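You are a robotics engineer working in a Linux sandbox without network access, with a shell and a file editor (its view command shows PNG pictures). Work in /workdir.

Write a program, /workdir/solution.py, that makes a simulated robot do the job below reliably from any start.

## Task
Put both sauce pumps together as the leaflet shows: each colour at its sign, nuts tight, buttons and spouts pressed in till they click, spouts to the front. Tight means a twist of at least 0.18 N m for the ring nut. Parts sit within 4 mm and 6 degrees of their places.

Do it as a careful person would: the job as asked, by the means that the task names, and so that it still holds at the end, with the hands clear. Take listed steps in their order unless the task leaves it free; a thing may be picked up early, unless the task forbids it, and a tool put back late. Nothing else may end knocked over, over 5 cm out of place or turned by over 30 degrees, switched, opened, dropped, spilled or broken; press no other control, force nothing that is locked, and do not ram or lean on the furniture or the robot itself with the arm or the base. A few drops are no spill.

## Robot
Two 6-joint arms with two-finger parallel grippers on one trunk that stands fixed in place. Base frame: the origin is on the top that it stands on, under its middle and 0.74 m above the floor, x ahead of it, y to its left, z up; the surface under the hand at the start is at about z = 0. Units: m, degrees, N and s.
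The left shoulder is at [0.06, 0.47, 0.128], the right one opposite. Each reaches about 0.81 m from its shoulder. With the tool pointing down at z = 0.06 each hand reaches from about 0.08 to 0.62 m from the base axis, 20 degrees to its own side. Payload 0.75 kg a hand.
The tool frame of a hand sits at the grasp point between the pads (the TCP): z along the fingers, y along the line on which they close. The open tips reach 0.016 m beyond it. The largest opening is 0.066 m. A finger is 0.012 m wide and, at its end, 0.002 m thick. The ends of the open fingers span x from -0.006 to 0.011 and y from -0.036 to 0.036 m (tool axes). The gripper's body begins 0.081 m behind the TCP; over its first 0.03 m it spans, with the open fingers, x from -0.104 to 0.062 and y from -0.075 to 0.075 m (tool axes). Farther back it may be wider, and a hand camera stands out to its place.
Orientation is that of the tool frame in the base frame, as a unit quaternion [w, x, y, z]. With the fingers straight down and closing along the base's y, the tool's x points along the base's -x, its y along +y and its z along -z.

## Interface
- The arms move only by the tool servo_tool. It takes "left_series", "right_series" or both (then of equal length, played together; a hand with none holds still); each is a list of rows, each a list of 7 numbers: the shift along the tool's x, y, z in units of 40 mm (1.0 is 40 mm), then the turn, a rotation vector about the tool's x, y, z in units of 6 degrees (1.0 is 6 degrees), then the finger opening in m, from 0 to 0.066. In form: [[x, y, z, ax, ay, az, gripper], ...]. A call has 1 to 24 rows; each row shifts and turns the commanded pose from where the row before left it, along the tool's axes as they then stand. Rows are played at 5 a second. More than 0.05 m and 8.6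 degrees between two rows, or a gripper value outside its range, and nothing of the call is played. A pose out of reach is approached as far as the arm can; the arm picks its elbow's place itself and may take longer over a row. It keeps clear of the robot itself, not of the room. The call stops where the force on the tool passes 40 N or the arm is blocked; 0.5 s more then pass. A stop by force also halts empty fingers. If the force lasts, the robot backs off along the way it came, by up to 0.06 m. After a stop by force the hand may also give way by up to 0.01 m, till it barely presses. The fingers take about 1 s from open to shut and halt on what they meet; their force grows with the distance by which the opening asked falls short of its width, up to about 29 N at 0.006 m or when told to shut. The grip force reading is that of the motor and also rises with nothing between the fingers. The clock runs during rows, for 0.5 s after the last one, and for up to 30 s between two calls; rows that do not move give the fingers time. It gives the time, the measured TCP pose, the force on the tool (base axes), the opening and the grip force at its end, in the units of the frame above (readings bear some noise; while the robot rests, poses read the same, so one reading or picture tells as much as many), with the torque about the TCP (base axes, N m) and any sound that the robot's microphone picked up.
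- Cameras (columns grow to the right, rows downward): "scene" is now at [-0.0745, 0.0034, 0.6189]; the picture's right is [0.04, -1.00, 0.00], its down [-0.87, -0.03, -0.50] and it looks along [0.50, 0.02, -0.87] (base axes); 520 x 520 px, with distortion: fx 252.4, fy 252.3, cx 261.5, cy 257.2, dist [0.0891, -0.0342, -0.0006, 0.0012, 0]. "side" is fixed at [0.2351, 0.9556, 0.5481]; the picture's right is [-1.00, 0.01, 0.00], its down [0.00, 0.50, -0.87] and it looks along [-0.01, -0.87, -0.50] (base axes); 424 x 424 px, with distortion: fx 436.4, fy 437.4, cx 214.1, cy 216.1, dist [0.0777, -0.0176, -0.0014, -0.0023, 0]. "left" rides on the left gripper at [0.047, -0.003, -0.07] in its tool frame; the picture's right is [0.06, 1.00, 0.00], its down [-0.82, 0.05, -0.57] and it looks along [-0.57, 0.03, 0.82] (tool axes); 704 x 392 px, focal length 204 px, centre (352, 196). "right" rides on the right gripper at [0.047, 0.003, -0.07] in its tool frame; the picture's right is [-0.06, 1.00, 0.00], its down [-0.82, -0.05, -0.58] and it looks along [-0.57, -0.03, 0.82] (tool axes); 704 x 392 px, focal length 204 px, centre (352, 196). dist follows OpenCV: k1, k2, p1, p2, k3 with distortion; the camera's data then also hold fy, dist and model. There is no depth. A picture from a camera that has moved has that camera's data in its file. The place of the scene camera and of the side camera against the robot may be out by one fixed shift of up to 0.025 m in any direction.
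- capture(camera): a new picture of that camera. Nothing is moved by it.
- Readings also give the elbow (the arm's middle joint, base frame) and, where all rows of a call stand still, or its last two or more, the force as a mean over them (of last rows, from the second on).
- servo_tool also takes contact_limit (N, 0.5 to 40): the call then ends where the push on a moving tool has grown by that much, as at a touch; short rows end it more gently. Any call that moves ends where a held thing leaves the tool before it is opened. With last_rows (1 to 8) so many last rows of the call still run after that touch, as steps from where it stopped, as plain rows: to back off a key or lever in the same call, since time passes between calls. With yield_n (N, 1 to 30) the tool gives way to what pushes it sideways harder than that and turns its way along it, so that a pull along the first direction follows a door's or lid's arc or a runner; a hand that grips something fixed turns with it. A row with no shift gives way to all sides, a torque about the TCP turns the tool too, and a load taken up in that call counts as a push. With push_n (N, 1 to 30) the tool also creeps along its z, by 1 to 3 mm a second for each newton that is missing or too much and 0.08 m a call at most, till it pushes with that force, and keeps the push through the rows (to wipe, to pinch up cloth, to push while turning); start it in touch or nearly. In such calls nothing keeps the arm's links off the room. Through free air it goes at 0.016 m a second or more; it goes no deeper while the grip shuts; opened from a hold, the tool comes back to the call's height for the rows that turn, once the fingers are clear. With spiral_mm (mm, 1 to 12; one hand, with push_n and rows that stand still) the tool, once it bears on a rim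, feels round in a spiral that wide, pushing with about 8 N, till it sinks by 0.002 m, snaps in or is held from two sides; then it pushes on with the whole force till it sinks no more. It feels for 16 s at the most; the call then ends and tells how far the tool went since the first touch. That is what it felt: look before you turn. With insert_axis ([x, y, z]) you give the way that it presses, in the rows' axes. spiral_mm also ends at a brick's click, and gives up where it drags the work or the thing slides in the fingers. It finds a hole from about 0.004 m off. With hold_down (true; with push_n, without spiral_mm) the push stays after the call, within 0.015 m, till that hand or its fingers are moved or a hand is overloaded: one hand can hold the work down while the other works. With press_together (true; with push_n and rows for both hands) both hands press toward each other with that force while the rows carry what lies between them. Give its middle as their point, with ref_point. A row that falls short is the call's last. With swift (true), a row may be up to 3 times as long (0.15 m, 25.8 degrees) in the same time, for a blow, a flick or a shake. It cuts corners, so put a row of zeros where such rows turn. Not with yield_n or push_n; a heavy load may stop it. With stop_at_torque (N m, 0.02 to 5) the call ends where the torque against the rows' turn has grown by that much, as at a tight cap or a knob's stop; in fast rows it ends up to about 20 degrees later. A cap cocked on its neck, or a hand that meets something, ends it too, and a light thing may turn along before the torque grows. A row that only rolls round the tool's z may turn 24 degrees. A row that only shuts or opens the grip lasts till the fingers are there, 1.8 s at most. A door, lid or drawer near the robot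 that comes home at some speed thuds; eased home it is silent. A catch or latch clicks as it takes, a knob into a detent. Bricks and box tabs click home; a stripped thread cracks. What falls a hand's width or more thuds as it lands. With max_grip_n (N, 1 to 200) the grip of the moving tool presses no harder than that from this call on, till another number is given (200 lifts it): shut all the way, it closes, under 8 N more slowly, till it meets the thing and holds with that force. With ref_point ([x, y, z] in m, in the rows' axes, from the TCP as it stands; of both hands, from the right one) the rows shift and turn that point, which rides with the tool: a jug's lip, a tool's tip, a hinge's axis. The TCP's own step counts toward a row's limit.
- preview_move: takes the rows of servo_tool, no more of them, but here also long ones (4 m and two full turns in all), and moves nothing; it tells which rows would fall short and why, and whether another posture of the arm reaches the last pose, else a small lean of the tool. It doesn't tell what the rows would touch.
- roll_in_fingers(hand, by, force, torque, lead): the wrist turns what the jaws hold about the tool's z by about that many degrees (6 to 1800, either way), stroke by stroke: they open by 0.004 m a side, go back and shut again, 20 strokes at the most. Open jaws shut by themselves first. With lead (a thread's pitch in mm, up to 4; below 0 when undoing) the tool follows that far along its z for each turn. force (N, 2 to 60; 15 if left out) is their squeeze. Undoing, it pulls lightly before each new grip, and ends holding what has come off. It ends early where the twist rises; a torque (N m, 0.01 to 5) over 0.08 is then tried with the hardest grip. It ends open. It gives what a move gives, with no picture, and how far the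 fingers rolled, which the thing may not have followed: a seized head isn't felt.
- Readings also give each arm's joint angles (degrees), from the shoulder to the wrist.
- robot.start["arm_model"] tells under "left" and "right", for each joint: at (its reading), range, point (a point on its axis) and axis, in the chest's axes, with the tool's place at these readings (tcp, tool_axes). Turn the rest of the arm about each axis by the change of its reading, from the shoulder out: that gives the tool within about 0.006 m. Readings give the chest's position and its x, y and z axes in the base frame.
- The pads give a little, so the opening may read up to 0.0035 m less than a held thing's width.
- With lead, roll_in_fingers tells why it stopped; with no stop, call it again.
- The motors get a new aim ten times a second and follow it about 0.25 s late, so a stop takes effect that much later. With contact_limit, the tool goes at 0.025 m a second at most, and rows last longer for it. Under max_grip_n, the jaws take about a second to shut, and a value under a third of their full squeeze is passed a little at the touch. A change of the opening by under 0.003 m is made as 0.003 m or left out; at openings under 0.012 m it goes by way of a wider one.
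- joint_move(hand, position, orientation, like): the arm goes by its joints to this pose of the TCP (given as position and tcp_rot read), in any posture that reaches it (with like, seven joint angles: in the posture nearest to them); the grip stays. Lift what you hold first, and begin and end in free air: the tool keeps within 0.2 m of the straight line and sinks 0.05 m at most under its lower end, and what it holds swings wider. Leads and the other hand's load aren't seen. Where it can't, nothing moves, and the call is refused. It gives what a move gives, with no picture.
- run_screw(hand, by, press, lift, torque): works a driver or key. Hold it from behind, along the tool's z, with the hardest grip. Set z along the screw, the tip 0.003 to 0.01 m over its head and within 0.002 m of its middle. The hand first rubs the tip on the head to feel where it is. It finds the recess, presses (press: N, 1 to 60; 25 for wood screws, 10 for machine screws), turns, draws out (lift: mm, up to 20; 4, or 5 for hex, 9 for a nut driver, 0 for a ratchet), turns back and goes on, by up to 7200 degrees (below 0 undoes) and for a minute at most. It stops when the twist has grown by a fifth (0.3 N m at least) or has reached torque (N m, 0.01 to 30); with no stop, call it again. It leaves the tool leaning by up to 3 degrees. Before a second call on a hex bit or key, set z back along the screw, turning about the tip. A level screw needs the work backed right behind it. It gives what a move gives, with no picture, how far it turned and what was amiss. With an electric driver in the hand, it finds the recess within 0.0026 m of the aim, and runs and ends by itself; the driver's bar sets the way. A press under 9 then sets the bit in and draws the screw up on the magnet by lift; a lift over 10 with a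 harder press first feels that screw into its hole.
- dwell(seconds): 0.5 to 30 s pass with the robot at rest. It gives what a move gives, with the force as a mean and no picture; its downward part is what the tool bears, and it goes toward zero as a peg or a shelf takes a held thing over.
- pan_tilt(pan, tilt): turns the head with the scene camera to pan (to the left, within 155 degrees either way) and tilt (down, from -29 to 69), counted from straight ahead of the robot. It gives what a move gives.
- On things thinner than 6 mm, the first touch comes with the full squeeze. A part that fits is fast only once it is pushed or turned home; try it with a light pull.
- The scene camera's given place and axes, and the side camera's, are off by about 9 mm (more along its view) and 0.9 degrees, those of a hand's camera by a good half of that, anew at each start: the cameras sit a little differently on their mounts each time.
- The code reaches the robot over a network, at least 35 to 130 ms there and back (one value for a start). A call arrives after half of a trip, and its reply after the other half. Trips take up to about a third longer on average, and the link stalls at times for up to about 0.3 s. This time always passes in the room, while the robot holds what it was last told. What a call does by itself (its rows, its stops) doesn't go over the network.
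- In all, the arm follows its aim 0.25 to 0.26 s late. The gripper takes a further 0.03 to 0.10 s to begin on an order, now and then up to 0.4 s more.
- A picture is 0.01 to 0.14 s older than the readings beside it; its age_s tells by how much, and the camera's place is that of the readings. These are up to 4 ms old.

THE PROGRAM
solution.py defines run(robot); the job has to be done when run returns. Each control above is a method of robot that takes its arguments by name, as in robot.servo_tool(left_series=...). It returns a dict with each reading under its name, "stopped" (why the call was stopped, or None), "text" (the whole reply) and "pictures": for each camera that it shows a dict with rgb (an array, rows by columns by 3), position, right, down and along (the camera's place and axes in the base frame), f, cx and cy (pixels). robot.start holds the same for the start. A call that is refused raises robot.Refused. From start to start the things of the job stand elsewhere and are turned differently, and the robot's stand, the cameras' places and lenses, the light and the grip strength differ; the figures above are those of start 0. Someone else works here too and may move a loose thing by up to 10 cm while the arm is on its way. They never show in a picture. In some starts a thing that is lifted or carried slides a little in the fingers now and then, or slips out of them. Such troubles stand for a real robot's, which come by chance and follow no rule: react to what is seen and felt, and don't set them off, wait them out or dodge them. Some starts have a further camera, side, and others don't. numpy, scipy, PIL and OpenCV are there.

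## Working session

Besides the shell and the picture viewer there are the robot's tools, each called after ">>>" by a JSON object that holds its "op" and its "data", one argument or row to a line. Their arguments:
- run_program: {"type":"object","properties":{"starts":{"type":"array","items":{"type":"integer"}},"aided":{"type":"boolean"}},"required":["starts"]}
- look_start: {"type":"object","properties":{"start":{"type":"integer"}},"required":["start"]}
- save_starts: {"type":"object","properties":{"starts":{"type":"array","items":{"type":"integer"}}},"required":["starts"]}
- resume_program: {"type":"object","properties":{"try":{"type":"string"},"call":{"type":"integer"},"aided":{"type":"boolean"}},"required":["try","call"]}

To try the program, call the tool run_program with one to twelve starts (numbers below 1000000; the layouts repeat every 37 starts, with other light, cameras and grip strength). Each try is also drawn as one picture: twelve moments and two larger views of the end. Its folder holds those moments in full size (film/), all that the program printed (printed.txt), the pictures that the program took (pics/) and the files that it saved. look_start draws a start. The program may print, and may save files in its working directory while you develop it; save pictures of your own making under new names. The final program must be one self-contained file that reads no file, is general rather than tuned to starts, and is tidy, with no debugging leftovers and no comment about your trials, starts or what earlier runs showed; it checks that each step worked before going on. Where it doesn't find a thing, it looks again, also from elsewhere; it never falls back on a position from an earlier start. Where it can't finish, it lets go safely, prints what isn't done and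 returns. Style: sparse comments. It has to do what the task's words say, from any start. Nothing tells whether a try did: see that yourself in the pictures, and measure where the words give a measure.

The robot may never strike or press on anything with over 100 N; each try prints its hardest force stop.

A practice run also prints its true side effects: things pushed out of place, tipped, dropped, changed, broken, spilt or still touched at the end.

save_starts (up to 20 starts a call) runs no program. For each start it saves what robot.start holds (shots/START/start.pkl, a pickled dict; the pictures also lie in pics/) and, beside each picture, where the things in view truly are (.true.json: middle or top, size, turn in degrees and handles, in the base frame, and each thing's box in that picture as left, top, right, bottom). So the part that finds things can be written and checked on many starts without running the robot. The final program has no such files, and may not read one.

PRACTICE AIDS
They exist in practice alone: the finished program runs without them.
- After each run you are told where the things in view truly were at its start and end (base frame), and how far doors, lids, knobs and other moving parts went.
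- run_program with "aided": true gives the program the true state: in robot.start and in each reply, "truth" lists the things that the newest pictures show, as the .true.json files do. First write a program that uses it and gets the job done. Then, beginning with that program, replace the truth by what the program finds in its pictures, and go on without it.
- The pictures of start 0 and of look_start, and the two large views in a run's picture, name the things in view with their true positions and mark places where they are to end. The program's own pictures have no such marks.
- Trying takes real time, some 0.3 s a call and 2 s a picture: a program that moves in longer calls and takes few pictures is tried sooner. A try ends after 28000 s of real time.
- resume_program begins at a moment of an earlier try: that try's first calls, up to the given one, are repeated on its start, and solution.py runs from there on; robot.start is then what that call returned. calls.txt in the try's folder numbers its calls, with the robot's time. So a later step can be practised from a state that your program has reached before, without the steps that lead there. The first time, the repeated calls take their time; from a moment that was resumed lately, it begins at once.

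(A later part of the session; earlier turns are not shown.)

```bash
cd /workdir; cat src/f_room.py src/g_arm.py
```

```text
# ---------------------------------------------------------------- the room

TABLE = (0.02, 0.62, -0.68, 0.68)
WANTED = {'red button': 1, 'yellow button': 1, 'red plunger': 1, 'yellow plunger': 1, 'nut': 2, 'barrel': 2,
          'spout': 2, 'spring': 2, 'ball': 2}
SURE = {'red button': 0.48, 'yellow button': 0.48, 'spout': 0.36, 'spring': 0.22, 'ball': 0.4}


def sure(thing):
    return thing.score > SURE.get(thing.kind.name, 0.31)


def find_trays(views, blockers, floor):
    points = grid(np.arange(0.05, 0.6, 0.004), np.arange(-0.66, 0.66, 0.004), [floor + 0.008])[:, :, 0]
    wood, count = finish_map(views, 'wood', points, blockers)
    bare = np.where(count > 0, 0.5 - wood, 0)
    cells, matches = np.moveaxis(np.mgrid[-46:47, -46:47], 0, -1) * 0.004, []
    yaws = rad(np.arange(-45, 45, 3))
    for yaw in yaws:
        out = np.abs(cells @ rz(yaw)[:2, :2]).max(-1) - Tray.HALF
        inner, outer = (out < 0) & (out > -0.02), (out > 0) & (out < 0.02)
        matches.append(cv2.filter2D(bare, -1, inner / inner.sum() - outer / outer.sum(), borderType=cv2.BORDER_CONSTANT))
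    matches, trays = np.array(matches), []
    for _ in range(2):
        k, i, j = np.unravel_index(matches.argmax(), matches.shape)
        if matches[k, i, j] > 0.25:
            trays.append(Thing(Tray(), [*points[i, j, :2], floor], rz(yaws[k])))
            fit(trays[-1], views, blockers, [0.004, 0.004, 1e-4, 1e-3, 1e-3, 0.03])
        matches[:, norm(points - points[i, j], axis=2) < 0.24] = 0
    return trays


def find_walls(views, blockers, floor):
    """The table stands in a corner: its far edge and its right edge are at the walls."""
    walls = []
    for axis, sign, ways, across in ((0, 1, np.arange(0.56, 0.9, 0.004), np.arange(-0.5, -0.2, 0.01)),
                                     (1, -1, np.arange(0.52, 0.9, 0.004), np.arange(0.22, 0.58, 0.01))):
        points = np.moveaxis(grid(*[sign * ways, across][::1 - 2 * axis], [floor])[:, :, 0], axis, 0)
        wood = np.percentile(finish_map(views, 'wood', points, blockers)[0], 75, axis=1) > 0.3
        edge = ways[np.argmin(np.r_[wood[:-1], False])]
        walls.append(Block(np.eye(3)[axis] * sign * (edge + 2), [2, 2, 2]))
    return walls + [Block(walls[0].middle + [-0.09, 0, 2.22], [2, 2, 2])]


def find_leaflet(points):
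    """The leaflet is the leaning plane that holds most of the points that were seen."""
    points, tip, best = points[(points[:, 2] > 0.02) & (points[:, 2] < 0.27) & (points[:, 0] > 0.33)], rad(35), []
    for yaw in rad(np.arange(-50, 50, 0.5)):
        R = rz(yaw) @ ry(tip)
        depth = points @ R[:, 0]
        counts, bins = np.histogram(depth, np.arange(0, 0.7, 0.003))
        best.append((counts.max(), bins[counts.argmax()] + 0.0015, yaw))
    count, depth, yaw = max(best)
    if count < 40:
        return []
    R = rz(yaw) @ ry(tip)
    across = np.sort((points @ R[:, 1])[np.abs(points @ R[:, 0] - depth) < 0.003])
    low, high = max(np.split(across, np.flatnonzero(np.diff(across) > 0.045) + 1), key=len)[[1, -2]]
    foot = depth * np.tan(tip)
    return [Block(R @ [depth + 0.1, (low + high) / 2, foot + 0.11], [0.1, (high - low) / 2 + 0.03, 0.22], R)]


def find_cloth(views, blockers, floor):
    levels = floor + np.arange(0.015, 0.14, 0.02)
    points = grid(np.arange(0.3, 0.64, 0.008), np.arange(-0.5, 0.3, 0.008), levels)
    solid = finish_map(views, 'yellow', points, blockers)[0] > 0.55
    heap = ndimage.binary_opening(ndimage.binary_closing(solid[..., 0], iterations=2), iterations=3)
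    top = ndimage.maximum_filter((solid * levels).max(2), 3) + 0.015
    inner = ndimage.binary_erosion(heap)[::3, ::3]
    return [post(x, y, 0.018, z) for (x, y, _), z in zip(points[::3, ::3, 0][inner], top[::3, ::3][inner])]


class Room:
    """What is known of the things on the table."""

    def __init__(self, views, points):
        self.views = views
        self.stand = find_stand(views)
        self.floor = self.stand.p[2] - Stand.HEIGHT
        self.trays = find_trays(views, [self.stand], self.floor)
        self.walls = find_walls(views, [self.stand], self.floor)
        self.fixed = [Block([0, 0, self.floor - 1.002], [2, 2, 1]), *self.walls, *find_leaflet(points), *find_cloth(views, [self.stand], self.floor),
                      post(0, 0, 0.06, 0.04), post(-0.02, 0, 0.045, 0.7),
                      *(post(*shoulder(side)[:2], *size) for side in (1, -1) for size in ((0.115, 0.04), (0.075, 0.16)))]
        self.loose, self.fitted = [], []
        for name in WANTED:
            self.look_for(KINDS[name], views, TABLE)
        self.holders = [post(*t.p[:2], 0.012, self.floor + 0.03) for t in self.loose if t.kind.name == 'spout']

    def blocks(self, without=None):
        things = [self.stand, *self.trays, *self.loose, *self.fitted]
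        return self.fixed + self.holders + [b for t in things if t is not without for b in t.blocks]

    def blockers(self, without=None, solid=('barrel', 'nut')):
        return [self.stand] + [t for t in self.loose + self.fitted if t is not without and t.kind.name in solid]

    def floor_at(self, points):
        inside = [(np.abs((points - t.p) @ t.R)[..., :2] < Tray.HALF).all(-1) for t in self.trays]
        return self.floor + Tray.FLOOR * np.any(inside + [points[..., 0] > 9], 0)

    def missing(self, kind):
        return WANTED[kind.name] - sum(t.kind is kind for t in self.loose + self.fitted)

    def look_for(self, kind, views, area):
        """Adds the parts of this kind that are missing and show in the views. Returns doubtful places."""
        doubts = []
        for lying, tries in ((False, 6), (True, 8), (False, 30)):
            if self.missing(kind) > 0 and (kind.may_lie or not lying):
                taken = self.fixed + [b for t in [self.stand] + self.loose for b in t.blocks]
                taken += [post(*t.p[:2], 0.014, 0.03) for t in self.loose if t.kind.name == 'spout']
                for thing in search(kind, views, self.blockers(), taken, area, self.floor, lying, tries):
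                    apart = gap(thing.at(kind.marrow), [b for t in self.loose for b in t.blocks]).min() > 0.002
                    if apart:
                        (self.loose if sure(thing) and self.missing(kind) > 0 else doubts).append(thing)
        self.doubts = getattr(self, 'doubts', []) + doubts
        return sorted(doubts, key=lambda thing: -thing.score)


# ---------------------------------------------------------------- arms

def finger_spheres():
    """x, distance outward from the pad, z and radius, in mm."""
    spheres = [(x, 18, -66, 16) for x in (-13, 3, 19)]
    for z in (15, 11, 7, 2, -4, -11, -19, -28, -39, -51):
        t = (16 - z) / 54
        r, low, high = 1.5 + 8.5 * t, -2.5 - 19 * t, 10 + 16 * t
        spheres += [(x, 1 + 14.5 * t, z, r) for x in np.linspace(low + r, high - r, 3)]
    return np.array(spheres) / 1000


FINGER_SPHERES = finger_spheres()
BODY_SPHERES = np.array([*((x, y, -88, 19) for x in (-11, 11) for y in np.linspace(-66, 66, 7)), (50, 0, -84, 17),
                         (32, 0, -100, 18), (-88, -12, -122, 30), (-88, 12, -122, 30), (-52, 0, -122, 28),
                         (0, 0, -125, 42), (0, 0, -160, 42), (0, 0, -200, 50)]) / 1000
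FRICTION_LAG = rad([0.15, 0.6, 0.45, 0.2, 0.25, 0.2])
RELUCTANCE = np.array([0.2, 1.0, 1.0, 0.05, 0.05, 0.1])
REST = rad([15, -25, 90, 0, 110, 0])


def eased(rows):
    """Shares of a way for about so many rows, with shorter ones at both ends."""
    steps = np.r_[0.5, np.ones(int(np.ceil(max(rows - 1.3, 0)))), 0.5, 0.3] if rows > 1 else np.ones(1)
    return np.cumsum(steps) / steps.sum()


def clearances(middles, radii, blocks):
    """The gap between each set of spheres and each block, up to 0.05 m."""
    gaps = np.full((len(middles), len(blocks)), 0.05)
    low, high = middles.min((0, 1)), middles.max((0, 1))
    groups = np.array_split(np.arange(len(radii)), max(len(radii) // 24, 1))
    centres = np.stack([middles[:, g].mean(1) for g in groups], 1)
    reach = np.stack([(norm(middles[:, g] - centres[:, i, None], axis=2) + radii[g]).max(1) for i, g in enumerate(groups)], 1)
    for k, block in enumerate(blocks):
        near = block.distance(centres) - reach < 0.03
        for i in np.flatnonzero(near.any(0)):
            rows, g = np.flatnonzero(near[:, i]), groups[i]
            gaps[rows, k] = np.minimum(gaps[rows, k], (block.distance(middles[rows[:, None], g]) - radii[g]).min(1))
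    return gaps


class Arm:
    """One arm, moved in true coordinates; the joints' sag and friction are allowed for."""

    def __init__(self, rig, name):
        self.rig, self.name, self.side = rig, name, SIDE[name]
        self.errors = np.zeros(15)
        self.opening, self.aim, self.held = OPEN, None, None

    def reading(self, key):
        return np.array(self.rig.reply[f'{self.name}_{key}'], float)

    def told_pose(self):
        return self.reading('position'), Rotation.from_quat(np.roll(self.reading('tcp_rot'), -1)).as_matrix()

    def told_joints(self):
        """The joint readings, sharpened by the finer reading of the TCP."""
        q = rad(self.reading('joint angles')[[0, 1, 3, 4, 5, 6]])
        (p, R), (p0, R0) = self.told_pose(), forward(self.side, q)[:2]
        J = self.jacobian(q, np.zeros(3))
        A = np.vstack([J[:3] * 8, J[3:], np.eye(6)])
        return q + np.linalg.lstsq(A, np.r_[(p - p0) * 8, turn_of(R @ R0.T), np.zeros(6)], rcond=None)[0]

    def jacobian(self, q, point):
        p, R = forward(self.side, q + 1e-6 * np.eye(7, 6))[:2]
        p = p + R @ point
        return np.c_[p[:6] - p[6], turn_of(R[:6] @ R[6].T)].T / 1e-6

    @property
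    def q(self):
        return self.told_joints() + self.errors[:6]

    def pose_at(self, q):
        p, R = forward(self.side, q)[:2]
        return p + self.errors[12:], R

    @property
    def pose(self):
        return self.pose_at(self.q)

    @property
    def width(self):
        return float(self.reading('grip_width'))

    def solve(self, p, R, slack=0.0):
        return inverse(self.side, p - self.errors[12:], R, slack)

    def spheres(self, q, opening, load=None):
        """Middles and radii of spheres that cover the arm, and the points of a load, at many joint positions."""
        p, R, elbow, wrist = forward(self.side, q)
        fingers = FINGER_SPHERES + [0, opening / 2, 0, 0]
        hand = np.vstack([fingers, fingers * [1, -1, 1, 1], BODY_SPHERES])
        if load is not None:
            hand = np.vstack([np.c_[load, np.full(len(load), 0.001)], hand])
        along = np.linspace(0.2, 1, 5)[:, None]
        middles = np.hstack([p[:, None] + hand[:, :3] @ np.swapaxes(R, 1, 2), wrist[:, None] + along * (elbow - wrist)[:, None]])
        return middles + self.errors[12:], np.r_[hand[:, 3], 0.045, 0.045, 0.045, 0.045, 0.055]

    def blocks(self, q):
        p, R, elbow, wrist = forward(self.side, q)
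        return [Block(p + R @ [-0.02, 0, -0.11], [0.09, 0.085, 0.13], R),
                Block((elbow + wrist) / 2, [0.045, 0.19], swing(UP, unit(wrist - elbow)))]

    def command(self, q, way):
        """What the motors have to be told to bring the joints to q, moving the given ways."""
        upper, fore, hand = np.sin([q[1] + 0.196, q[1] + q[2], q[1] + q[2] + q[4]])
        sag = rad([0, 1.05 * upper + 0.76 * fore + 0.3 * hand, 0.42 * fore + 0.3 * hand, 0, 0, 0])
        return q - self.errors[:6] - sag + way * (FRICTION_LAG + [0, 0.45, 0.3, 0, 0, 0] * np.abs(sag))

    def anchor(self):
        """Makes the commanded pose known. For free air only."""
        q = self.command(self.q, 0)
        self.aim = forward(self.side, q)[:2]
        self.rig.call('joint_move', hand=self.name, position=self.aim[0].tolist(),
                      orientation=np.roll(Rotation.from_matrix(self.aim[1]).as_quat(), 1).tolist(),
                      like=np.insert(deg(q), 2, 0).tolist())

    def servo(self, rows, **options):
        return self.rig.call('servo_tool', **{self.name + '_series': rows}, **options)['stopped']

    def play(self, commands, **options):
        rows = []
        for q in commands:
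            (p0, R0), (p1, R1) = self.aim, forward(self.side, q)[:2]
            w = turn_of(R0.T @ R1)
            n = int(max(norm(p1 - p0) / 0.048, norm(w) / rad(8.4))) + 1
            for k in range(n):
                shift = (R0 @ turn(w * k / n)).T @ (p1 - p0) / n
                rows.append([*(shift / 0.04).tolist(), *(deg(w) / n / 6).tolist(), float(self.opening)])
            self.aim = p1, R1
        for i in range(0, len(rows), 24):
            stopped = self.servo(rows[i:i + 24], **options)
            if stopped:
                self.aim = self.told_pose()
                return stopped
        return None

    def follow(self, path, **options):
        """Moves through joint positions, one a row, and comes to rest with the joints unloaded."""
        way, commands = np.zeros(6), []
        for q, step in zip(path, np.diff(np.vstack([self.q, path]), axis=0)):
            way = np.where(np.abs(step) > rad(0.03), np.sign(step), way)
            commands.append(self.command(q, way))
        return self.play(commands + [commands[-1]] * 2 + [self.command(path[-1], 0)], **options)

    def sweep(self, corners, speed=0.04):
        """A path through these joint positions, easing in and out."""
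        corners = np.vstack([self.q, corners])
        fine = np.vstack([corners[0], *(np.linspace(a, b, 9)[1:] for a, b in zip(corners, corners[1:]))])
        p, R = forward(self.side, fine)[:2]
        turned = norm(turn_of(R[1:] @ np.swapaxes(R[:-1], 1, 2)), axis=1)
        rows = np.r_[0, np.cumsum(np.maximum(norm(np.diff(p, axis=0), axis=1), turned / 3.3) + 1e-9)] / speed
        return np.array([np.interp(eased(rows[-1]) * rows[-1], rows, joint) for joint in fine.T]).T

    def line(self, p, R, speed=0.012):
        p0, R0 = self.pose
        w = turn_of(R @ R0.T)
        s = eased(max(norm(p - p0) / speed, norm(w) / (speed * 4)))[:, None]
        path = self.solve(p0 + (p - p0) * s, turn(w * s) @ R0, rad(3))
        if np.isnan(path).any() or np.abs(np.diff(np.vstack([self.q, path]), axis=0)).max() > 0.5:
            raise Trouble('out of reach')
        return path

    def glide(self, p, R, speed=0.012, **options):
        return self.follow(self.line(p, R, speed), **options)

    def hone(self, point, goal, R, within, rise=0.002):
        """Brings a point of the tool onto goal by small steps, mostly of the light joints."""
        for tries in range(9):
            q, (p, now) = self.q, self.pose
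            miss = goal - p - now @ point
            if tries == 8 or norm(miss[:2]) < within * (1 + 0.1 * tries) and abs(miss[2]) < rise * (1 + 0.1 * tries):
                return miss
            heavy = abs(miss[2]) > rise or norm(miss) > 0.004
            care = np.r_[1, 1, 1 if heavy else 0.02, [0.03 if heavy else 0.004] * 3]
            A = np.vstack([self.jacobian(q, point) * care[:, None], np.diag(RELUCTANCE) * (0.01 if heavy else 0.3)])
            step = np.linalg.lstsq(A, np.r_[np.r_[miss, turn_of(R @ now.T)] * care, np.zeros(6)], rcond=None)[0]
            step[1:3] *= heavy
            self.follow([q + step])

    def grip(self, opening, **options):
        self.opening = opening
        self.servo([[0.0] * 6 + [float(opening)]] * 2, **options)

    def look(self):
        picture = self.rig.call('capture', camera=self.name)['pictures'][self.name]
        view = View(picture, self.side, self.told_joints(), self.width)
        view.place(self.errors)
        return view

    def route(self, goal, blocks):
        """Corners of a clear way through joint space."""
        start, dice = self.q, np.random.default_rng(0)
        load = self.held and self.held.at(self.held.shape.cloud)
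        ends = clearances(*self.spheres(np.array([start, goal]), self.opening, load), blocks).min(0)
        shares, best = np.linspace(0, 1, 9)[1:, None], None
        for spread in (0, 0.5, 1, 1, 2, 2):
            n = 24 if spread else 1
            corners = start + (goal - start) * np.sort(dice.choice([0, 0.1, 0.5, 0.9, 1], (n, 2, 1)), 1)
            corners += spread * rad(dice.normal([0, -10, -4, 0, 6, 0], [5, 6, 9, 8, 9, 4], (n, 1, 6)) * dice.uniform(0.3, 1.3, (n, 2, 1)))
            corners = np.clip(corners, JOINT_LOW, JOINT_HIGH) if spread else start + (goal - start) * np.array([[[1], [2]]]) / 3
            stops = np.hstack([np.tile(start, (n, 1, 1)), corners, np.tile(goal, (n, 1, 1))])
            steps = np.diff(stops, axis=1)
            path = (stops[:, :-1, None] + steps[:, :, None] * shares).reshape(-1, 6)
            gaps = clearances(*self.spheres(path, self.opening, load), blocks).reshape(n, -1, len(blocks))
            lack = np.maximum(np.minimum(ends - 0.002, 0.025) - gaps, 0).max((1, 2))
            cost = norm(steps * [1, 1, 1, 0.3, 0.4, 0.2], axis=2).sum(1) + 100 * lack
            k = cost.argmin()
            if best is None or cost[k] < best[0]:
                best = cost[k], lack[k], stops[k, 1:], (gaps[k] - np.minimum(ends - 0.003, 0.004)).min()
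            if best[1] < 0.003:
                break
        if best[3] < 0:
            raise Trouble('no clear way')
        return best[2]

    def travel(self, goal, blocks):
        if self.follow(self.sweep(self.route(goal, blocks), 0.03 if self.held else 0.04)):
            raise Trouble('the arm was stopped on its way')


class Rig:
    def __init__(self, robot):
        self.robot, self.reply = robot, robot.start
        self.arms = [Arm(self, name) for name in SIDE]

    def call(self, tool, **arguments):
        reply = getattr(self.robot, tool)(**arguments)
        if 'clock' in reply:
            self.reply = reply
        return reply


# x, y, z of the TCP, then yaw, pitch and lean of the left hand; the right one mirrors them.
SURVEY = [(0.30, 0.20, 0.30, -10, 15, 0), (0.44, 0.15, 0.25, -65, 5, 12), (0.37, 0.12, 0.25, -50, 10, 12),
          (0.25, 0.07, 0.25, -25, 10, -12), (0.15, 0.16, 0.25, -85, -5, 0), (0.19, 0.24, 0.25, -150, -5, 0),
          (0.13, 0.19, 0.22, -10, 0, 4), (0.25, 0.16, 0.22, -70, 35, 15),
          (0.30, 0.25, 0.26, -115, 0, -10), (0.28, 0.30, 0.21, -50, -15, 0), (0.39, 0.27, 0.23, 15, -5, -18),
          (0.37, 0.33, 0.22, -25, 30, -15), (0.41, 0.41, 0.25, -20, 0, -5), (0.38, 0.41, 0.24, 50, 5, 0),
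          (0.32, 0.38, 0.27, 85, -5, 10), (0.20, 0.29, 0.23, 35, 0, -10), (0.29, 0.43, 0.25, 15, -10, 0)]


def survey_joints(side):
    return [inverse(side, np.array([x, side * y, z]), hand_down(side * yaw, pitch, side * lean))
            for x, y, z, yaw, pitch, lean in SURVEY]
```

```bash
cd /workdir; cat src/h_plan.py src/i_job.py; cat w/dev.py w/build.sh w/e_1.py w/off.py w/sh.sh w/t_plan.py
```

```text
# ---------------------------------------------------------------- planning

PAD = np.array([0.003, 0.0, 0.010])
# Height on the part at which the pads take it, its width there, and the steepest pitch for fitting it.
GRIPS = {'barrel': (0.087, 0.038, 32), 'ball': (0.0015, 0.016, 65), 'spring': (0.041, 0.026, 32),
         'plunger': (0.052, 0.010, 32), 'nut': (0.018, 0.052, 25), 'button': (0.019, 0.038, 20),
         'spout': (0.050, 0.010, 32)}
PITCHES = np.array([0, 8, 15, 22, 30, 38, 44, 50, 57, 63, -8, -15, -22, -30, -36, -42, -50])


def sort_of(thing):
    return thing.kind.name.split()[-1]


def upright(thing):
    return thing.R[2, 2] > 0.9


def grip_of(thing):
    height, width, _ = GRIPS[sort_of(thing)]
    return (height if upright(thing) else min(height, 0.032)) * UP, width


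def open_for(thing):
    return min(grip_of(thing)[1] + 0.018, OPEN)


def strain(q):
    """Grows as the joints near their limits."""
    return np.exp(-np.minimum(q - JOINT_LOW, JOINT_HIGH - q) / rad(5)).sum(-1)


def appraise(arm, p, R, rises, opening, blocks, load=None):
    """The cost of having the hand at each pose and at these heights over it."""
    q = np.array([arm.solve(p + rise * UP, R) for rise in rises])
    fine = np.isfinite(q).all((0, 2)) & (np.abs(np.diff(q, axis=0)) < 0.6).all((0, 2))
    cost = np.where(fine, strain(q).max(0) + 0.1 * (q[0, :, 5] ** 2 + q[0, :, 3] ** 2) / 4, np.inf)
    for k, stage in enumerate(q):
        left = np.flatnonzero(np.isfinite(cost))
        if len(left):
            gaps = clearances(*arm.spheres(stage[left], opening, load if k == len(q) - 1 else None), blocks)
            cost[left] += np.where(gaps.min(1) > 0, 2 * np.exp(-gaps / 0.004).sum(1), np.inf)
    return cost


def takes(arm, thing, blocks):
    """The best way to take a thing for each pitch against its axis: cost, pitch, hand position and axes."""
    ball = sort_of(thing) == 'ball'
    yaws = np.arange(0, 360, 7.5 if thing.shape.round else 180)
    yaw, pitch = (a.ravel() for a in np.meshgrid(yaws, PITCHES))
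    R = (np.eye(3) if ball else thing.R) @ hand_down(yaw, pitch)
    keep = (np.abs(R[:, 2, 1]) < 0.2) & (R[:, 2, 2] < -0.5)
    pitch, R = pitch[keep], R[keep]
    p = (thing.p + grip_of(thing)[0] if ball else thing.at(grip_of(thing)[0])) - R @ PAD
    cost = appraise(arm, p, R, (0, 0.03, 0.065), open_for(thing), blocks) + 2 * (1 + R[:, 2, 2])
    return [(cost[k], pitch[k], p[k], R[k]) for k in
            (np.flatnonzero(pitch == a)[cost[pitch == a].argmin()] for a in np.unique(pitch)) if np.isfinite(cost[k])] \
        if thing.shape.round else [(cost[k], pitch[k], p[k], R[k]) for k in np.flatnonzero(np.isfinite(cost))]


def in_hand(thing, p, R):
    return Thing(thing.shape, (thing.p - p) @ R, R.T @ thing.R, thing.kind)


class Seat:
    """Where a part is to go: its origin comes in at entry, is let go at release and rests at home."""

    def __init__(self, entry, release, home, facing=None, leeway=0, lean=0):
        self.entry, self.release, self.home = entry, release, home
        self.facing, self.leeway, self.lean = facing, leeway, lean


def puts(arm, held, seat, blocks):
    """The best way to put a held thing on a seat: cost and hand axes."""
    yaws, extra = rad(np.arange(0, 360, 7.5)), 0
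    if sort_of(held) == 'ball':
        R = hand_down(*(a.ravel() for a in np.meshgrid(deg(yaws[::2]), PITCHES[:10])))
        extra = 2 * (1 + R[:, 2, 2])
    else:
        if seat.facing is not None:
            off = rad(np.arange(-seat.leeway, seat.leeway + 1, 7.5))
            yaws, extra = seat.facing + off, 1.5 * (np.abs(off) > 0.01) + 0.3 * np.abs(off)
        R = rz(yaws) @ held.R.T
        R = R @ turn(rad(seat.lean) * unit(np.cross(held.R[:, 2], -UP) * [0, 1, 0]))
    over = seat.entry[2] - seat.release[2]
    cost = extra + appraise(arm, seat.release - R @ held.p, R, (0, over, over + 0.03), grip_of(held)[1] + 0.008,
                            blocks, held.at(held.shape.cloud))
    return cost.min(), R[cost.argmin()]


def best_carry(arm, thing, seat, blocks, steepest, ways=None):
    """Cost, hand position and axes for taking a thing so that it can be put on a seat."""
    best = np.inf, None, None
    for cost, pitch, p, R in sorted(ways or takes(arm, thing, blocks), key=lambda way: way[0]):
        if sort_of(thing) != 'ball':
            cost += (pitch / 30) ** 2 * (1 if pitch > 0 else 2.5) if abs(pitch) <= steepest else np.inf
        if cost < best[0]:
            best = min(best, (cost + puts(arm, in_hand(thing, p, R), seat, blocks)[0], p, R), key=lambda way: way[0])
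    return best


# ---------------------------------------------------------------- the job

NECK_TOP, BARREL_TOP, SOCKET_TOP = 0.0153, 0.0273, 0.0133
# Heights over the stand's plate of a part's origin: as it comes in, as it is let go, and at home.
HEIGHTS = {'barrel': (NECK_TOP, -0.058, -0.0647), 'ball': (BARREL_TOP + 0.011, BARREL_TOP + 0.011, -0.045),
           'spring': (BARREL_TOP, BARREL_TOP - 0.03, -0.05), 'plunger': (BARREL_TOP, BARREL_TOP - 0.02, 0.0),
           'nut': (0.07, 0.02, 0.005), 'button': (0.07, 0.06, 0.05), 'spout': (SOCKET_TOP, 0.0, -0.007)}
IN_FINGERS = np.r_[0.003, 0.0015, 0.003, rad([0.7, 4, 1])]


class Job:
    def __init__(self, robot):
        self.rig = Rig(robot)
        self.arms = self.rig.arms
        self.pumps = {colour: {} for colour in Stand.NECKS}

    def survey(self):
        views = []
        for arm in self.arms:
            arm.anchor()
            arm.follow(arm.sweep([REST]))
        for arm in self.arms:
            for q in survey_joints(arm.side):
                arm.follow(arm.sweep([q]))
                views.append(arm.look())
            arm.follow(arm.sweep([REST]))
        errors, points = calibrate(views, match_features(views))
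        for arm in self.arms:
            arm.errors = errors[arm.side]
        self.room = Room(views, points)

    def blocks(self, arm, without=None):
        return self.room.blocks(without) + [b for other in self.arms if other is not arm for b in other.blocks(REST)]

    def go(self, arm, p, R):
        for other in self.arms:
            if other is not arm and np.abs(other.q - REST).max() > 0.15:
                other.travel(REST, self.room.blocks() + arm.blocks(arm.q))
        q = arm.solve(p, R, rad(3))
        if np.isnan(q).any():
            raise Trouble('out of reach')
        arm.travel(q, self.blocks(arm))

    def take(self, arm, thing, p, R):
        grasp = in_hand(thing, p, R)
        arm.opening = open_for(thing)
        self.go(arm, p + 0.065 * UP, R)
        view = arm.look()
        before = thing.p
        if thing.kind.name == 'ball':
            refine(thing, [view], [])
        else:
            fit(thing, [view], self.room.blockers(thing), np.r_[0.003, 0.003, 0.0005, rad([0.5, 0.5, 2 if upright(thing) else 4])])
            thing.score = edge_score(thing, [view], self.room.blockers(thing))[0]
        dbg('take', arm.name, thing.kind.name, 'tilt %.0f' % between(R[:, 2], -UP), 'moved', (thing.p - before) * 1000, 'score %.2f' % thing.score);show(view, thing)
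        R = thing.R @ grasp.R.T
        p = thing.p - R @ grasp.p
        arm.glide(p + 0.012 * UP, R)
        arm.hone(PAD, p + R @ PAD + 0.012 * UP, R, 0.0015, 0.004)
        arm.glide(p, R, 0.006)
        miss = arm.hone(PAD, p + R @ PAD, R, 0.0012, 0.0015)
        arm.grip(0.0)
        held = in_hand(thing, *arm.pose)
        point = held.at(grip_of(thing)[0])
        D = swing(held.R[:, 2], unit(held.R[:, 2] * [1, 0, 1]))
        held.p, held.R = point * [1, 0, 1] + D @ (held.p - point), D @ held.R
        arm.held = held
        self.room.loose.remove(thing)
        dbg('  miss', miss * 1000, 'point', point * 1000, 'width %.1f' % (arm.width * 1000))
        arm.glide(p + 0.065 * UP, R)

    def in_room(self, arm):
        p, R = arm.pose
        return Thing(arm.held.shape, p + R @ arm.held.p, R @ arm.held.R, arm.held.kind)

    def inspect(self, arm, view):
        """Measures how the part sits in the fingers."""
        thing, (p, R) = self.in_room(arm), arm.pose
        if thing.kind.name != 'ball':
            fit(thing, [view], [], IN_FINGERS, (0.002, 0.001, 0.0005, 0.0003), R, p + R @ PAD)
            score = edge_score(thing, [view], [])[0]
            held = in_hand(thing, p, R)
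            dbg('  in hand', (held.p - arm.held.p) * 1000, deg(turn_of(held.R @ arm.held.R.T)), 'score %.2f' % score, 'width %.1f' % (arm.width * 1000))
            arm.held = held
        show(view, thing)

    def seat(self, sort, colour, leeway=0):
        stand = self.room.stand
        at = Stand.NECKS[colour] + Stand.TO_SOCKET * (sort == 'spout')
        facing = np.arctan2(-stand.R[1, 1], -stand.R[0, 1]) if sort == 'spout' else None
        return Seat(*(stand.at(at) + z * UP for z in HEIGHTS[sort]), facing, leeway)

    def check_stand(self, views, colour, blockers=()):
        stand = self.room.stand
        old, neck = Thing(None, stand.p, stand.R), stand.at(Stand.NECKS[colour])
        blockers = [*blockers, *self.room.fitted]
        fit(stand, views, blockers, [0.002, 0.002, 0.0005, 0.002, 0.002, 0.005], (0.002, 0.001, 0.0005, 0.0003), pivot=neck)
        for thing in self.room.fitted:
            thing.p, thing.R = stand.at((thing.p - old.p) @ old.R), stand.R @ old.R.T @ thing.R
        dbg('  neck moved', (stand.at(Stand.NECKS[colour]) - neck) * 1000, 'score %.2f' % edge_score(stand, views, blockers)[0]);show(views[-1], stand)

    def carry(self, arm, colour):
        sort = sort_of(arm.held)
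        seat = self.seat(sort, colour)
        cost, R = puts(arm, arm.held, seat, self.blocks(arm))
        if not np.isfinite(cost):
            raise Trouble('out of reach')
        self.go(arm, seat.entry + 0.014 * UP - R @ arm.held.p, R)
        view = arm.look()
        self.inspect(arm, view)
        self.check_stand([view], colour, [self.in_room(arm)])
        seat = self.seat(sort, colour)
        if sort != 'ball':
            R = swing(R @ arm.held.R[:, 2], UP) @ R
        miss = arm.hone(arm.held.p, seat.entry + 0.004 * UP, R, 0.0006)
        dbg('  hone', miss * 1000, 'lean %.1f' % between(self.in_room(arm).R[:, 2], UP))
        return seat, R

    def sink(self, arm, depth):
        """Lowers the hand by the shoulder alone, which keeps its aim. Returns how far it fell short."""
        q, z = arm.q, self.in_room(arm).p[2]
        step = np.eye(6)[1] * -depth / arm.jacobian(q, arm.held.p)[2, 1]
        arm.follow([q + step * s for s in eased(depth / 0.004)])
        return self.in_room(arm).p[2] - z + depth

    def let_go(self, arm):
        thing = self.in_room(arm)
        arm.grip(min(arm.width + 0.012, OPEN))
        arm.held = None
        p, R = arm.pose
        arm.glide(p + 0.04 * UP, R)
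        return thing

    def drop_in(self, arm, colour):
        seat, R = self.carry(arm, colour)
        sort = sort_of(arm.held)
        if sort != 'ball':
            short = self.sink(arm, 0.012)
            dbg('  sink short %.1f' % (short * 1000), (self.in_room(arm).p - seat.entry) * 1000, arm.reading('contact_force'))
            arm.glide(seat.release - R @ arm.held.p, R, 0.006)
            dbg('  down', (self.in_room(arm).p - seat.release) * 1000, arm.reading('contact_force'))
        thing = self.let_go(arm)
        thing.p, thing.R = seat.home, np.eye(3)
        self.room.fitted.append(thing)
        self.pumps[colour][sort] = thing
        show(arm.look(), thing)

    def plan(self, thing, colour):
        seat, steepest = self.seat(sort_of(thing), colour), GRIPS[sort_of(thing)][2]
        ways = [(*best_carry(arm, thing, seat, self.blocks(arm, thing), steepest), arm) for arm in self.arms]
        return min(ways, key=lambda way: way[0])

    def choose(self, sort, colour):
        """The loose part for this pump that leaves the other pump an easy one too."""
        things = [t for t in self.room.loose if t.kind.name in (sort, f'{colour} {sort}')]
        waiting = [c for c, pump in self.pumps.items() if c != colour and sort not in pump]
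        if len(things) < 2:
            return things[0]
        return min(itertools.permutations(things), key=lambda order: sum(
            min(self.plan(t, c)[0], 20) for t, c in zip(order, [colour] + waiting)))[0]

    def step(self, sort):
        for colour in self.pumps:
            thing = self.choose(sort, colour)
            cost, p, R, arm = self.plan(thing, colour)
            dbg('STEP', sort, colour, '%.1f' % cost)
            self.take(arm, thing, p, R)
            self.drop_in(arm, colour)


# ---- development harness
import pickle as _pk, time as _tm, traceback as _tb
np.set_printoptions(precision=2,suppress=True,linewidth=200)
DEV={'calls':[],'views':[],'notes':[]}
_logf=open('dbg.txt','w')
def dbg(*a):
    print(f"[{len(DEV['calls'])+DEV.get('base',0)}]",*a,file=_logf,flush=True)
_call0=Rig.call
def _call(self,tool,**k):
    r=_call0(self,tool,**k)
    DEV['calls'].append((tool,k,{a:b for a,b in r.items() if a not in('pictures','text')}))
    if r.get('stopped'): dbg('  STOP',tool,r['stopped'][:150])
    ex={a:b for a,b in r.items() if a not in self.robot.start and a not in('taken',) and 'joints allow' not in a}
    ex={a:b for a,b in ex.items() if 'mean' not in a and a!='truth'}
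    if ex: dbg('  EXTRA',ex)
    return r
Rig.call=_call
_look0=Arm.look
def _look(self,*a,**k):
    v=_look0(self,*a,**k);v.n=len(DEV['views']);v.call=len(DEV['calls']);v.truth=DEV['calls'][-1][2].get('truth');DEV['views'].append(v)
    return v
Arm.look=_look
def dev_save():
    DEV['views']=[{a:b for a,b in v.__dict__.items() if a in('side','q','opening','f','centre','size','told','C','R','n','call','truth','tag','hand')} for v in DEV['views']]
    _pk.dump(DEV,open('log.pkl','wb'))
_shots=[]
def show(v,*things,label=''):
    t=things[0];c=t.at(t.kind.core) if t.kind else t.p;u=v.project(c);s=2 if t.kind else 1;w,h=(352,300)
    if not t.kind: u=np.array([352,120.])
    u=np.clip(u,[88,75],[616,317]) if t.kind else u
    M=np.array([[-s,0,w/2+s*u[0]],[0,-s,h/2+s*u[1]]]);im=cv2.warpAffine(np.ascontiguousarray(v.rgb[:,:,::-1]),M,(w,h),flags=cv2.INTER_CUBIC)
    for t in things:
        for q in v.project(t.edges(v,[])[0])@M[:,:2].T+M[:,2]: cv2.circle(im,(int(q[0]*8),int(q[1]*8)),7,(0,255,0),-1,cv2.LINE_AA,3)
    cv2.putText(im,f"{len(_shots)} [{len(DEV['calls'])}] {label}",(3,14),0,.5,(255,255,0),2);cv2.imwrite(f'show{len(_shots):03d}.jpg',im);_shots.append(0)
def dev_state(job):
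    rm=job.room;views=rm.views;rm.views=[];rig=job.rig;rb=rig.robot;rig.robot=None;rp=rig.reply;rig.reply=None
    def enc(t): return None if t is None else (t.kind.name if t.kind else type(t.shape).__name__,t.p,t.R)
    S=dict(arms=[(a.errors,a.opening,a.aim,enc(a.held)) for a in job.arms],stand=enc(rm.stand),floor=rm.floor,trays=[enc(t) for t in rm.trays],
      fixed=[(b.middle,b.half,b.R) for b in rm.fixed],holders=[(b.middle,b.half,b.R) for b in rm.holders],loose=[enc(t) for t in rm.loose],pumps={c:{k:enc(t) for k,t in p.items()} for c,p in job.pumps.items()})
    rm.views=views;rig.robot=rb;rig.reply=rp
    n=len(DEV['calls'])+DEV.get('base',0);_pk.dump(S,open(f'state{n}.pkl','wb'));dbg('STATE',n)
def dev_restore(job,S):
    def dec(e):
        if e is None: return None
        return Thing(KINDS[e[0]].shape,e[1],e[2],KINDS[e[0]]) if e[0] in KINDS else Thing(globals()[e[0]](),e[1],e[2])
    for a,(e,o,aim,h) in zip(job.arms,S['arms']): a.errors,a.opening,a.aim,a.held=e,o,aim,dec(h)
    rm=job.room=Room.__new__(Room);rm.views=[];rm.stand=dec(S['stand']);rm.floor=S['floor'];rm.trays=[dec(t) for t in S['trays']]
    rm.fixed=[Block(*b) for b in S['fixed']];rm.holders=[Block(*b) for b in S['holders']];rm.loose=[dec(t) for t in S['loose']]
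    job.pumps={c:{k:dec(t) for k,t in p.items()} for c,p in S['pumps'].items()};rm.fitted=[t for p in job.pumps.values() for t in p.values()]
#!/bin/bash
# build.sh exp.py [state.pkl] -> dev solution
cd /workdir; cat src/*.py w/dev.py $1 > solution.py
if [ -n "$2" ]; then python3 - "$2" >> solution.py <<'X'
import sys,base64
f=sys.argv[1];print("import base64\nSTATE=_pk.loads(base64.b64decode(%r))\nDEV['base']=%d"%(base64.b64encode(open(f,'rb').read()),int(f.split('state')[-1][:-4])))
X
else echo "STATE=None" >> solution.py; fi
cat >> solution.py <<'X'
def run(robot):
    try: main(robot)
    except Exception:
        dbg(_tb.format_exc());print('EXC',_tb.format_exc()[-150:])
    finally: dev_save()
X
python3 -m py_compile solution.py
def main(robot):
    job=Job(robot)
    if STATE: dev_restore(job,STATE)
    else: job.survey();dev_state(job)
    for s in ('barrel','ball','spring','plunger'):
        job.step(s);dev_state(job)
# offline helpers: exec(open('w/off.py').read())
import glob,os,pickle,time,json,sys
for _f in sorted(glob.glob('/workdir/src/*.py')): exec(compile(open(_f).read(),_f,'exec'))
np.set_printoptions(precision=2,suppress=True,linewidth=200)
sys.path.insert(0,'/workdir/w')
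from mont import mont
def load(run,lazy=False):
    if not os.path.isdir(run): run=sorted(glob.glob('/workdir/runs/'+run))[-1]
    D=pickle.load(open(run+'/log.pkl','rb'))
    files=[f for f in glob.glob(run+'/pics/*.png') if not os.path.basename(f).startswith('000_') and ('left' in f[-10:] or 'right' in f[-10:])]
    files.sort(key=lambda f:int(os.path.basename(f).split('_')[0]))
    files=files[len(files)-len(D['views']):]
    V=[]
    for f,d in zip(files,D['views']):
        v=View.__new__(View);v.__dict__.update(d);v.file=f
        if not lazy: v.rgb=cv2.imread(f)[:,:,::-1].copy()
        V.append(v)
        if not lazy and not hasattr(v,'free'):
            if not hasattr(v,'hand') or getattr(v,'tag','')=='grip': v.other=getattr(v,'hand',None);v.hand=forward(v.side,v.q)[:2];C,R=v.C,v.R;v.C,v.R=v.told;v.free=v.free_mask(8);v.C,v.R=C,R
            else: v.free=v.free_mask(2)
    D['run']=run
    return D,V
def draw(v,pts,s=1,im=None,col=(0,255,0),line=False):
    if im is None: im=cv2.resize(v.rgb[:,:,::-1],None,fx=s,fy=s,interpolation=cv2.INTER_CUBIC)
    uv=(v.project(np.asarray(pts).reshape(-1,3))+0.5)*s-0.5
    for u in uv:
        if abs(u).max()<1e4: cv2.circle(im,(int(u[0]*8),int(u[1]*8)),6,col,-1,cv2.LINE_AA,3)
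    return im
def truth0(s): 
    T={}
    for c in('scene','left','right','side'):
        for t in json.load(open(f'/workdir/shots/{s%37}/pics/000_{c}.true.json'))['things']: T[(t['name'],tuple(t['centre']))]=t
    return list(T.values())
def samp(im,uv):
    uv=uv.astype(np.float32);return cv2.remap(im,uv[...,0].reshape(len(uv),-1),uv[...,1].reshape(len(uv),-1),cv2.INTER_CUBIC,borderMode=cv2.BORDER_REPLICATE)
def fitcirc(VV,c,r,half=None,rng=(5,3,2,1.5,1.5),sign=0,fix=None,verbose=True):
    """half: 'near'/'far' to use only part; sign: +1 brighter outside"""
    x=np.r_[c,r].astype(float);a=np.linspace(0,2*np.pi,72,endpoint=False);e=np.c_[np.cos(a),np.sin(a),0*a]
    for k in rng:
        obs=[]
        for v in VV:
            if not hasattr(v,'fl'): v.fl=cv2.GaussianBlur(v.rgb.astype(np.float32),(0,0),0.6)
            P=x[:3]+x[3]*e;u=v.project(P);t=unit(v.project(P+1e-4*np.c_[-e[:,1],e[:,0],0*a])-u);n=np.c_[t[:,1],-t[:,0]]
            n*=np.sign(((v.project(P+1e-4*e)-u)*n).sum(1))[:,None]
            s=np.arange(-k-.5,k+.6,0.25);pr=samp(v.fl,u[:,None]+s[None,:,None]*n[:,None])
            g=pr[:,4:]-pr[:,:-4];s=s[2:-2]
            g=norm(g,axis=2) if sign==0 else sign*g.sum(2)
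            j=g.argmax(1);ok=(j>0)&(j<len(s)-1)&(g.max(1)>4)&(u[:,1]>3)&(u[:,1]<170)&(u[:,0]>3)&(u[:,0]<700)
            d=(e*unit(v.C-P)).sum(1)
            if half=='near': ok&=d>0.1
            if half=='far': ok&=d<-0.1
            obs.append((v,e[ok],u[ok]+s[j[ok],None]*n[ok],n[ok]))
        def res(y):
            return np.r_[np.concatenate([((v.project(y[:3]+y[3]*ee)-u)*n).sum(1) for v,ee,u,n in obs]),[] if fix is None else [(y[i]-val)*1e5 for i,val in fix.items()]]
        o=least_squares(res,x,loss='cauchy',f_scale=0.4,x_scale=1e-3);x=o.x
    if verbose: print('c',x[:3]*1000,'D %.2f'%(x[3]*2000),'n',len(o.fun),'mad %.2f'%np.median(abs(o.fun)))
    return x
def circ(c,r,n=48):
    a=np.linspace(0,2*np.pi,n,endpoint=False);return np.array(c)+r*np.c_[np.cos(a),np.sin(a),0*a]
def crop(v,p,pts=None,s=4,w=352,h=352,flip=True,cols=None):
    u=v.project(np.array(p,float));k=-s if flip else s
    M=np.array([[k,0,w/2-k*u[0]],[0,k,h/2-k*u[1]]]);im=cv2.warpAffine(np.ascontiguousarray(v.rgb[:,:,::-1]),M,(w,h),flags=cv2.INTER_CUBIC)
    if pts is not None:
        for q in v.project(np.asarray(pts).reshape(-1,3))@M[:,:2].T+M[:,2]:
            if abs(q).max()<1e4: cv2.circle(im,(int(q[0]*8),int(q[1]*8)),7,(0,255,0),-1,cv2.LINE_AA,3)
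    return im
def ortho(v,z,x0,x1,y0,y1,res=0.001,A=np.eye(3),c=np.zeros(3)):
    X,Y=np.meshgrid(np.arange(x0,x1,res),np.arange(y1,y0,-res));P=np.dstack([X,Y,0*X])@A.T+np.r_[c[:2],z]
    u=v.project(P).astype(np.float32);return cv2.remap(np.ascontiguousarray(v.rgb[:,:,::-1]),u[...,0],u[...,1],cv2.INTER_LINEAR)
def loadba(run):
    D,V=load(run);E,CR=pickle.load(open(D['run']+'/ba.pkl','rb'));D['E2']=E
    for v,(C,R) in zip(V,CR): v.C,v.R=C,R
    return D,V
def rzmap(VV,c,rmax,z0,z1,res=0.00025):
    rs=np.arange(0.001,rmax,res);zs=np.arange(z1,z0,-res);a=np.linspace(0,2*np.pi,48,endpoint=False);e=np.c_[np.cos(a),np.sin(a),0*a]
    S=np.zeros((len(zs),len(rs)));N=S*0+1e-9
    for v in VV:
        g=cv2.GaussianBlur(np.sqrt(v.rgb.astype(np.float32)),(0,0),0.6)
        gx,gy=cv2.Sobel(g,-1,1,0,ksize=1),cv2.Sobel(g,-1,0,1,ksize=1)
        for ee in e:
            P=np.r_[c[:2],0]+rs[None,:,None]*ee+zs[:,None,None]*UP
            u=v.project(P);t=unit(v.project(P+1e-4*np.cross(UP,ee))-u);u=u.astype(np.float32)
            X,Y=(cv2.remap(k,u[...,0],u[...,1],cv2.INTER_CUBIC) for k in (gx,gy))
            n=norm(X*t[...,1:]-Y*t[...,:1],axis=2);al=norm(X*t[...,:1]+Y*t[...,1:],axis=2)
            ok=(u[...,1]>2)&(u[...,1]<150)
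            S+=ok*np.sqrt(np.maximum(n-2*al,0));N+=ok
    return S/N,rs,zs
def showrz(S,rs,zs,zref=0,k=3):
    pk=(S==ndimage.maximum_filter(S,7))&(S>0.45*S.max());o=sorted([(round(S[i,j],2),round(rs[j]*1000,1),round((zs[i]-zref)*1000,1)) for i,j in zip(*np.nonzero(pk))])[::-1][:12]
    print(' '.join(f'(r{r} z{z} {s})' for s,r,z in o))
    im=cv2.applyColorMap((S/S.max()*255).astype(np.uint8),cv2.COLORMAP_INFERNO);im=cv2.resize(im,None,fx=k,fy=k)
    res=rs[1]-rs[0]
    for r in range(5,int(rs[-1]*1000),5): cv2.putText(im,str(r),(int((r/1000-rs[0])/res*k)-6,12),0,.4,(255,255,255));cv2.line(im,(int((r/1000-rs[0])/res*k),0),(int((r/1000-rs[0])/res*k),5000),(90,90,90))
    for z in range(-50,200,10):
        y=int((zs[0]-zref-z/1000)/res*k);cv2.line(im,(0,y),(5000,y),(90,90,90));cv2.putText(im,str(z),(0,y),0,.4,(255,255,255))
    return im
def vplane(v,c,d,s0,s1,z0,z1,k=5,grid=True):
    S,Z=np.meshgrid(np.arange(s0,s1,1/k),np.arange(z1,z0,-1/k));P=np.array(c)+S[...,None]*np.array(d)/1000+Z[...,None]*UP/1000
    u=v.project(P).astype(np.float32);im=cv2.remap(np.ascontiguousarray(v.rgb[:,:,::-1]),u[...,0],u[...,1],cv2.INTER_CUBIC)
    if grid:
      for s in range(-200,200,10):
        for z in range(-200,200,10): cv2.circle(im,(int((s-s0)*k),int((z1-z)*k)),2 if s==0 or z==0 else 1,(0,255,0),-1)
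    return im

def loadcal(run):
    D,V=load(run);f=D['run']+'/cal.pkl'
    if not os.path.exists(f):
        S=[v for v in V if not hasattr(v,'tag')][:34]
        for v in S: v.place(np.zeros(15))
        pickle.dump(calibrate(S,match_features(S)),open(f,'wb'))
    D['E'],D['X']=pickle.load(open(f,'rb'))
    for v in V: v.place(D['E'][v.side])
    D['start']=int(D['run'].split('start')[-1]);return D,V
def restore(run,n=None):
    d=sorted(glob.glob('/workdir/runs/*'+run))[-1];fs=sorted(glob.glob(d+'/state*.pkl'),key=lambda f:int(f.split('state')[-1][:-4]))
    f=fs[-1] if n is None else f'{d}/state{n}.pkl'
    src=open('/workdir/w/dev.py').read();exec(src[src.index('def dev_restore'):],globals())
    class RB: start=None
    D=pickle.load(open(d+'/log.pkl','rb'));n=int(f.split('state')[-1][:-4])-D.get('base',0);RB.start=[c[2] for c in D['calls'][:n] if 'clock' in c[2]][-1]
    job=Job(RB);dev_restore(job,pickle.load(open(f,'rb')));job.D=D;return job
def dbg(*a): print(*a)
def show(*a,**k): pass
#!/bin/bash
# sh.sh run first last [cols] -> w/a.png
cd /workdir; python3 - "$@" <<'X'
import sys,glob,cv2;sys.path.insert(0,'w');from mont import mont
a=sys.argv[1:];F=[]
for spec in a:
    r,rng=spec.split(':');d=sorted(glob.glob('runs/*'+r))[-1];fs=sorted(glob.glob(d+'/**/show*.jpg',recursive=True))
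    for p in rng.split(','):
        i,j=(p.split('-')*2)[:2];F+=fs[int(i):int(j)+1]
mont([cv2.imread(f) for f in F],'w/a.png',min(4,len(F)),1)
X
exec(open('/workdir/w/t_find.py').read().split("def test")[0])
def fake_room(s):
    T=truth0(s);rm=Room.__new__(Room);ts=[t for t in T if t['name']=='sauce stand'][0]
    rm.stand=Thing(Stand(),np.r_[ts['centre'][:2],.1257],rz(rad(ts['yaw'])));rm.floor=0;rm.trays=[];rm.fitted=[];rm.loose=[]
    rm.fixed=[Block([0,0,-1.002],[2,2,1]),Block([0,-2.6,0],[2,2,2]),post(0,0,.06,.04),post(-.02,0,.045,.7),*(post(*shoulder(side)[:2], *size) for side in (1, -1) for size in ((0.115, 0.04), (0.075, 0.16)))]
    for t in T:
        for k,n in NM.items():
            if n==t['name']:
                K=KINDS[k];R=np.eye(3)
                if k=='spout': R=rz(rad(t['yaw']-90));p=np.array(t['centre'])-R@[.035,0,.0365]
                else:
                    if t['tilt']>45 and k!='ball': R=rz(rad(t['yaw']))@ry(rad(t['tilt']))
                    p=np.array(t['centre'])-R@[0,0,(K.shape.height+K.shape.bottom)/2]
                rm.loose.append(Thing(K.shape,p,R,K))
    rm.holders=[post(*t.p[:2], 0.012, 0.03) for t in rm.loose if t.kind.name == 'spout'];return rm
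if __name__=='__main__':
  arms=[Arm(None,n) for n in SIDE]
  for s in map(int,sys.argv[1].split(',')):
    rm=fake_room(s)
    for t in rm.loose:
        t0=time.time();o=[]
        for a in arms:
            W=takes(a,t,rm.blocks(t));o.append(' '.join('%d:%.1f'%(w[1],w[0]) for w in sorted(W,key=lambda w:w[0])[:5]))
        print(s,t.kind.name,t.p,o,'%.1fs'%(time.time()-t0))
```

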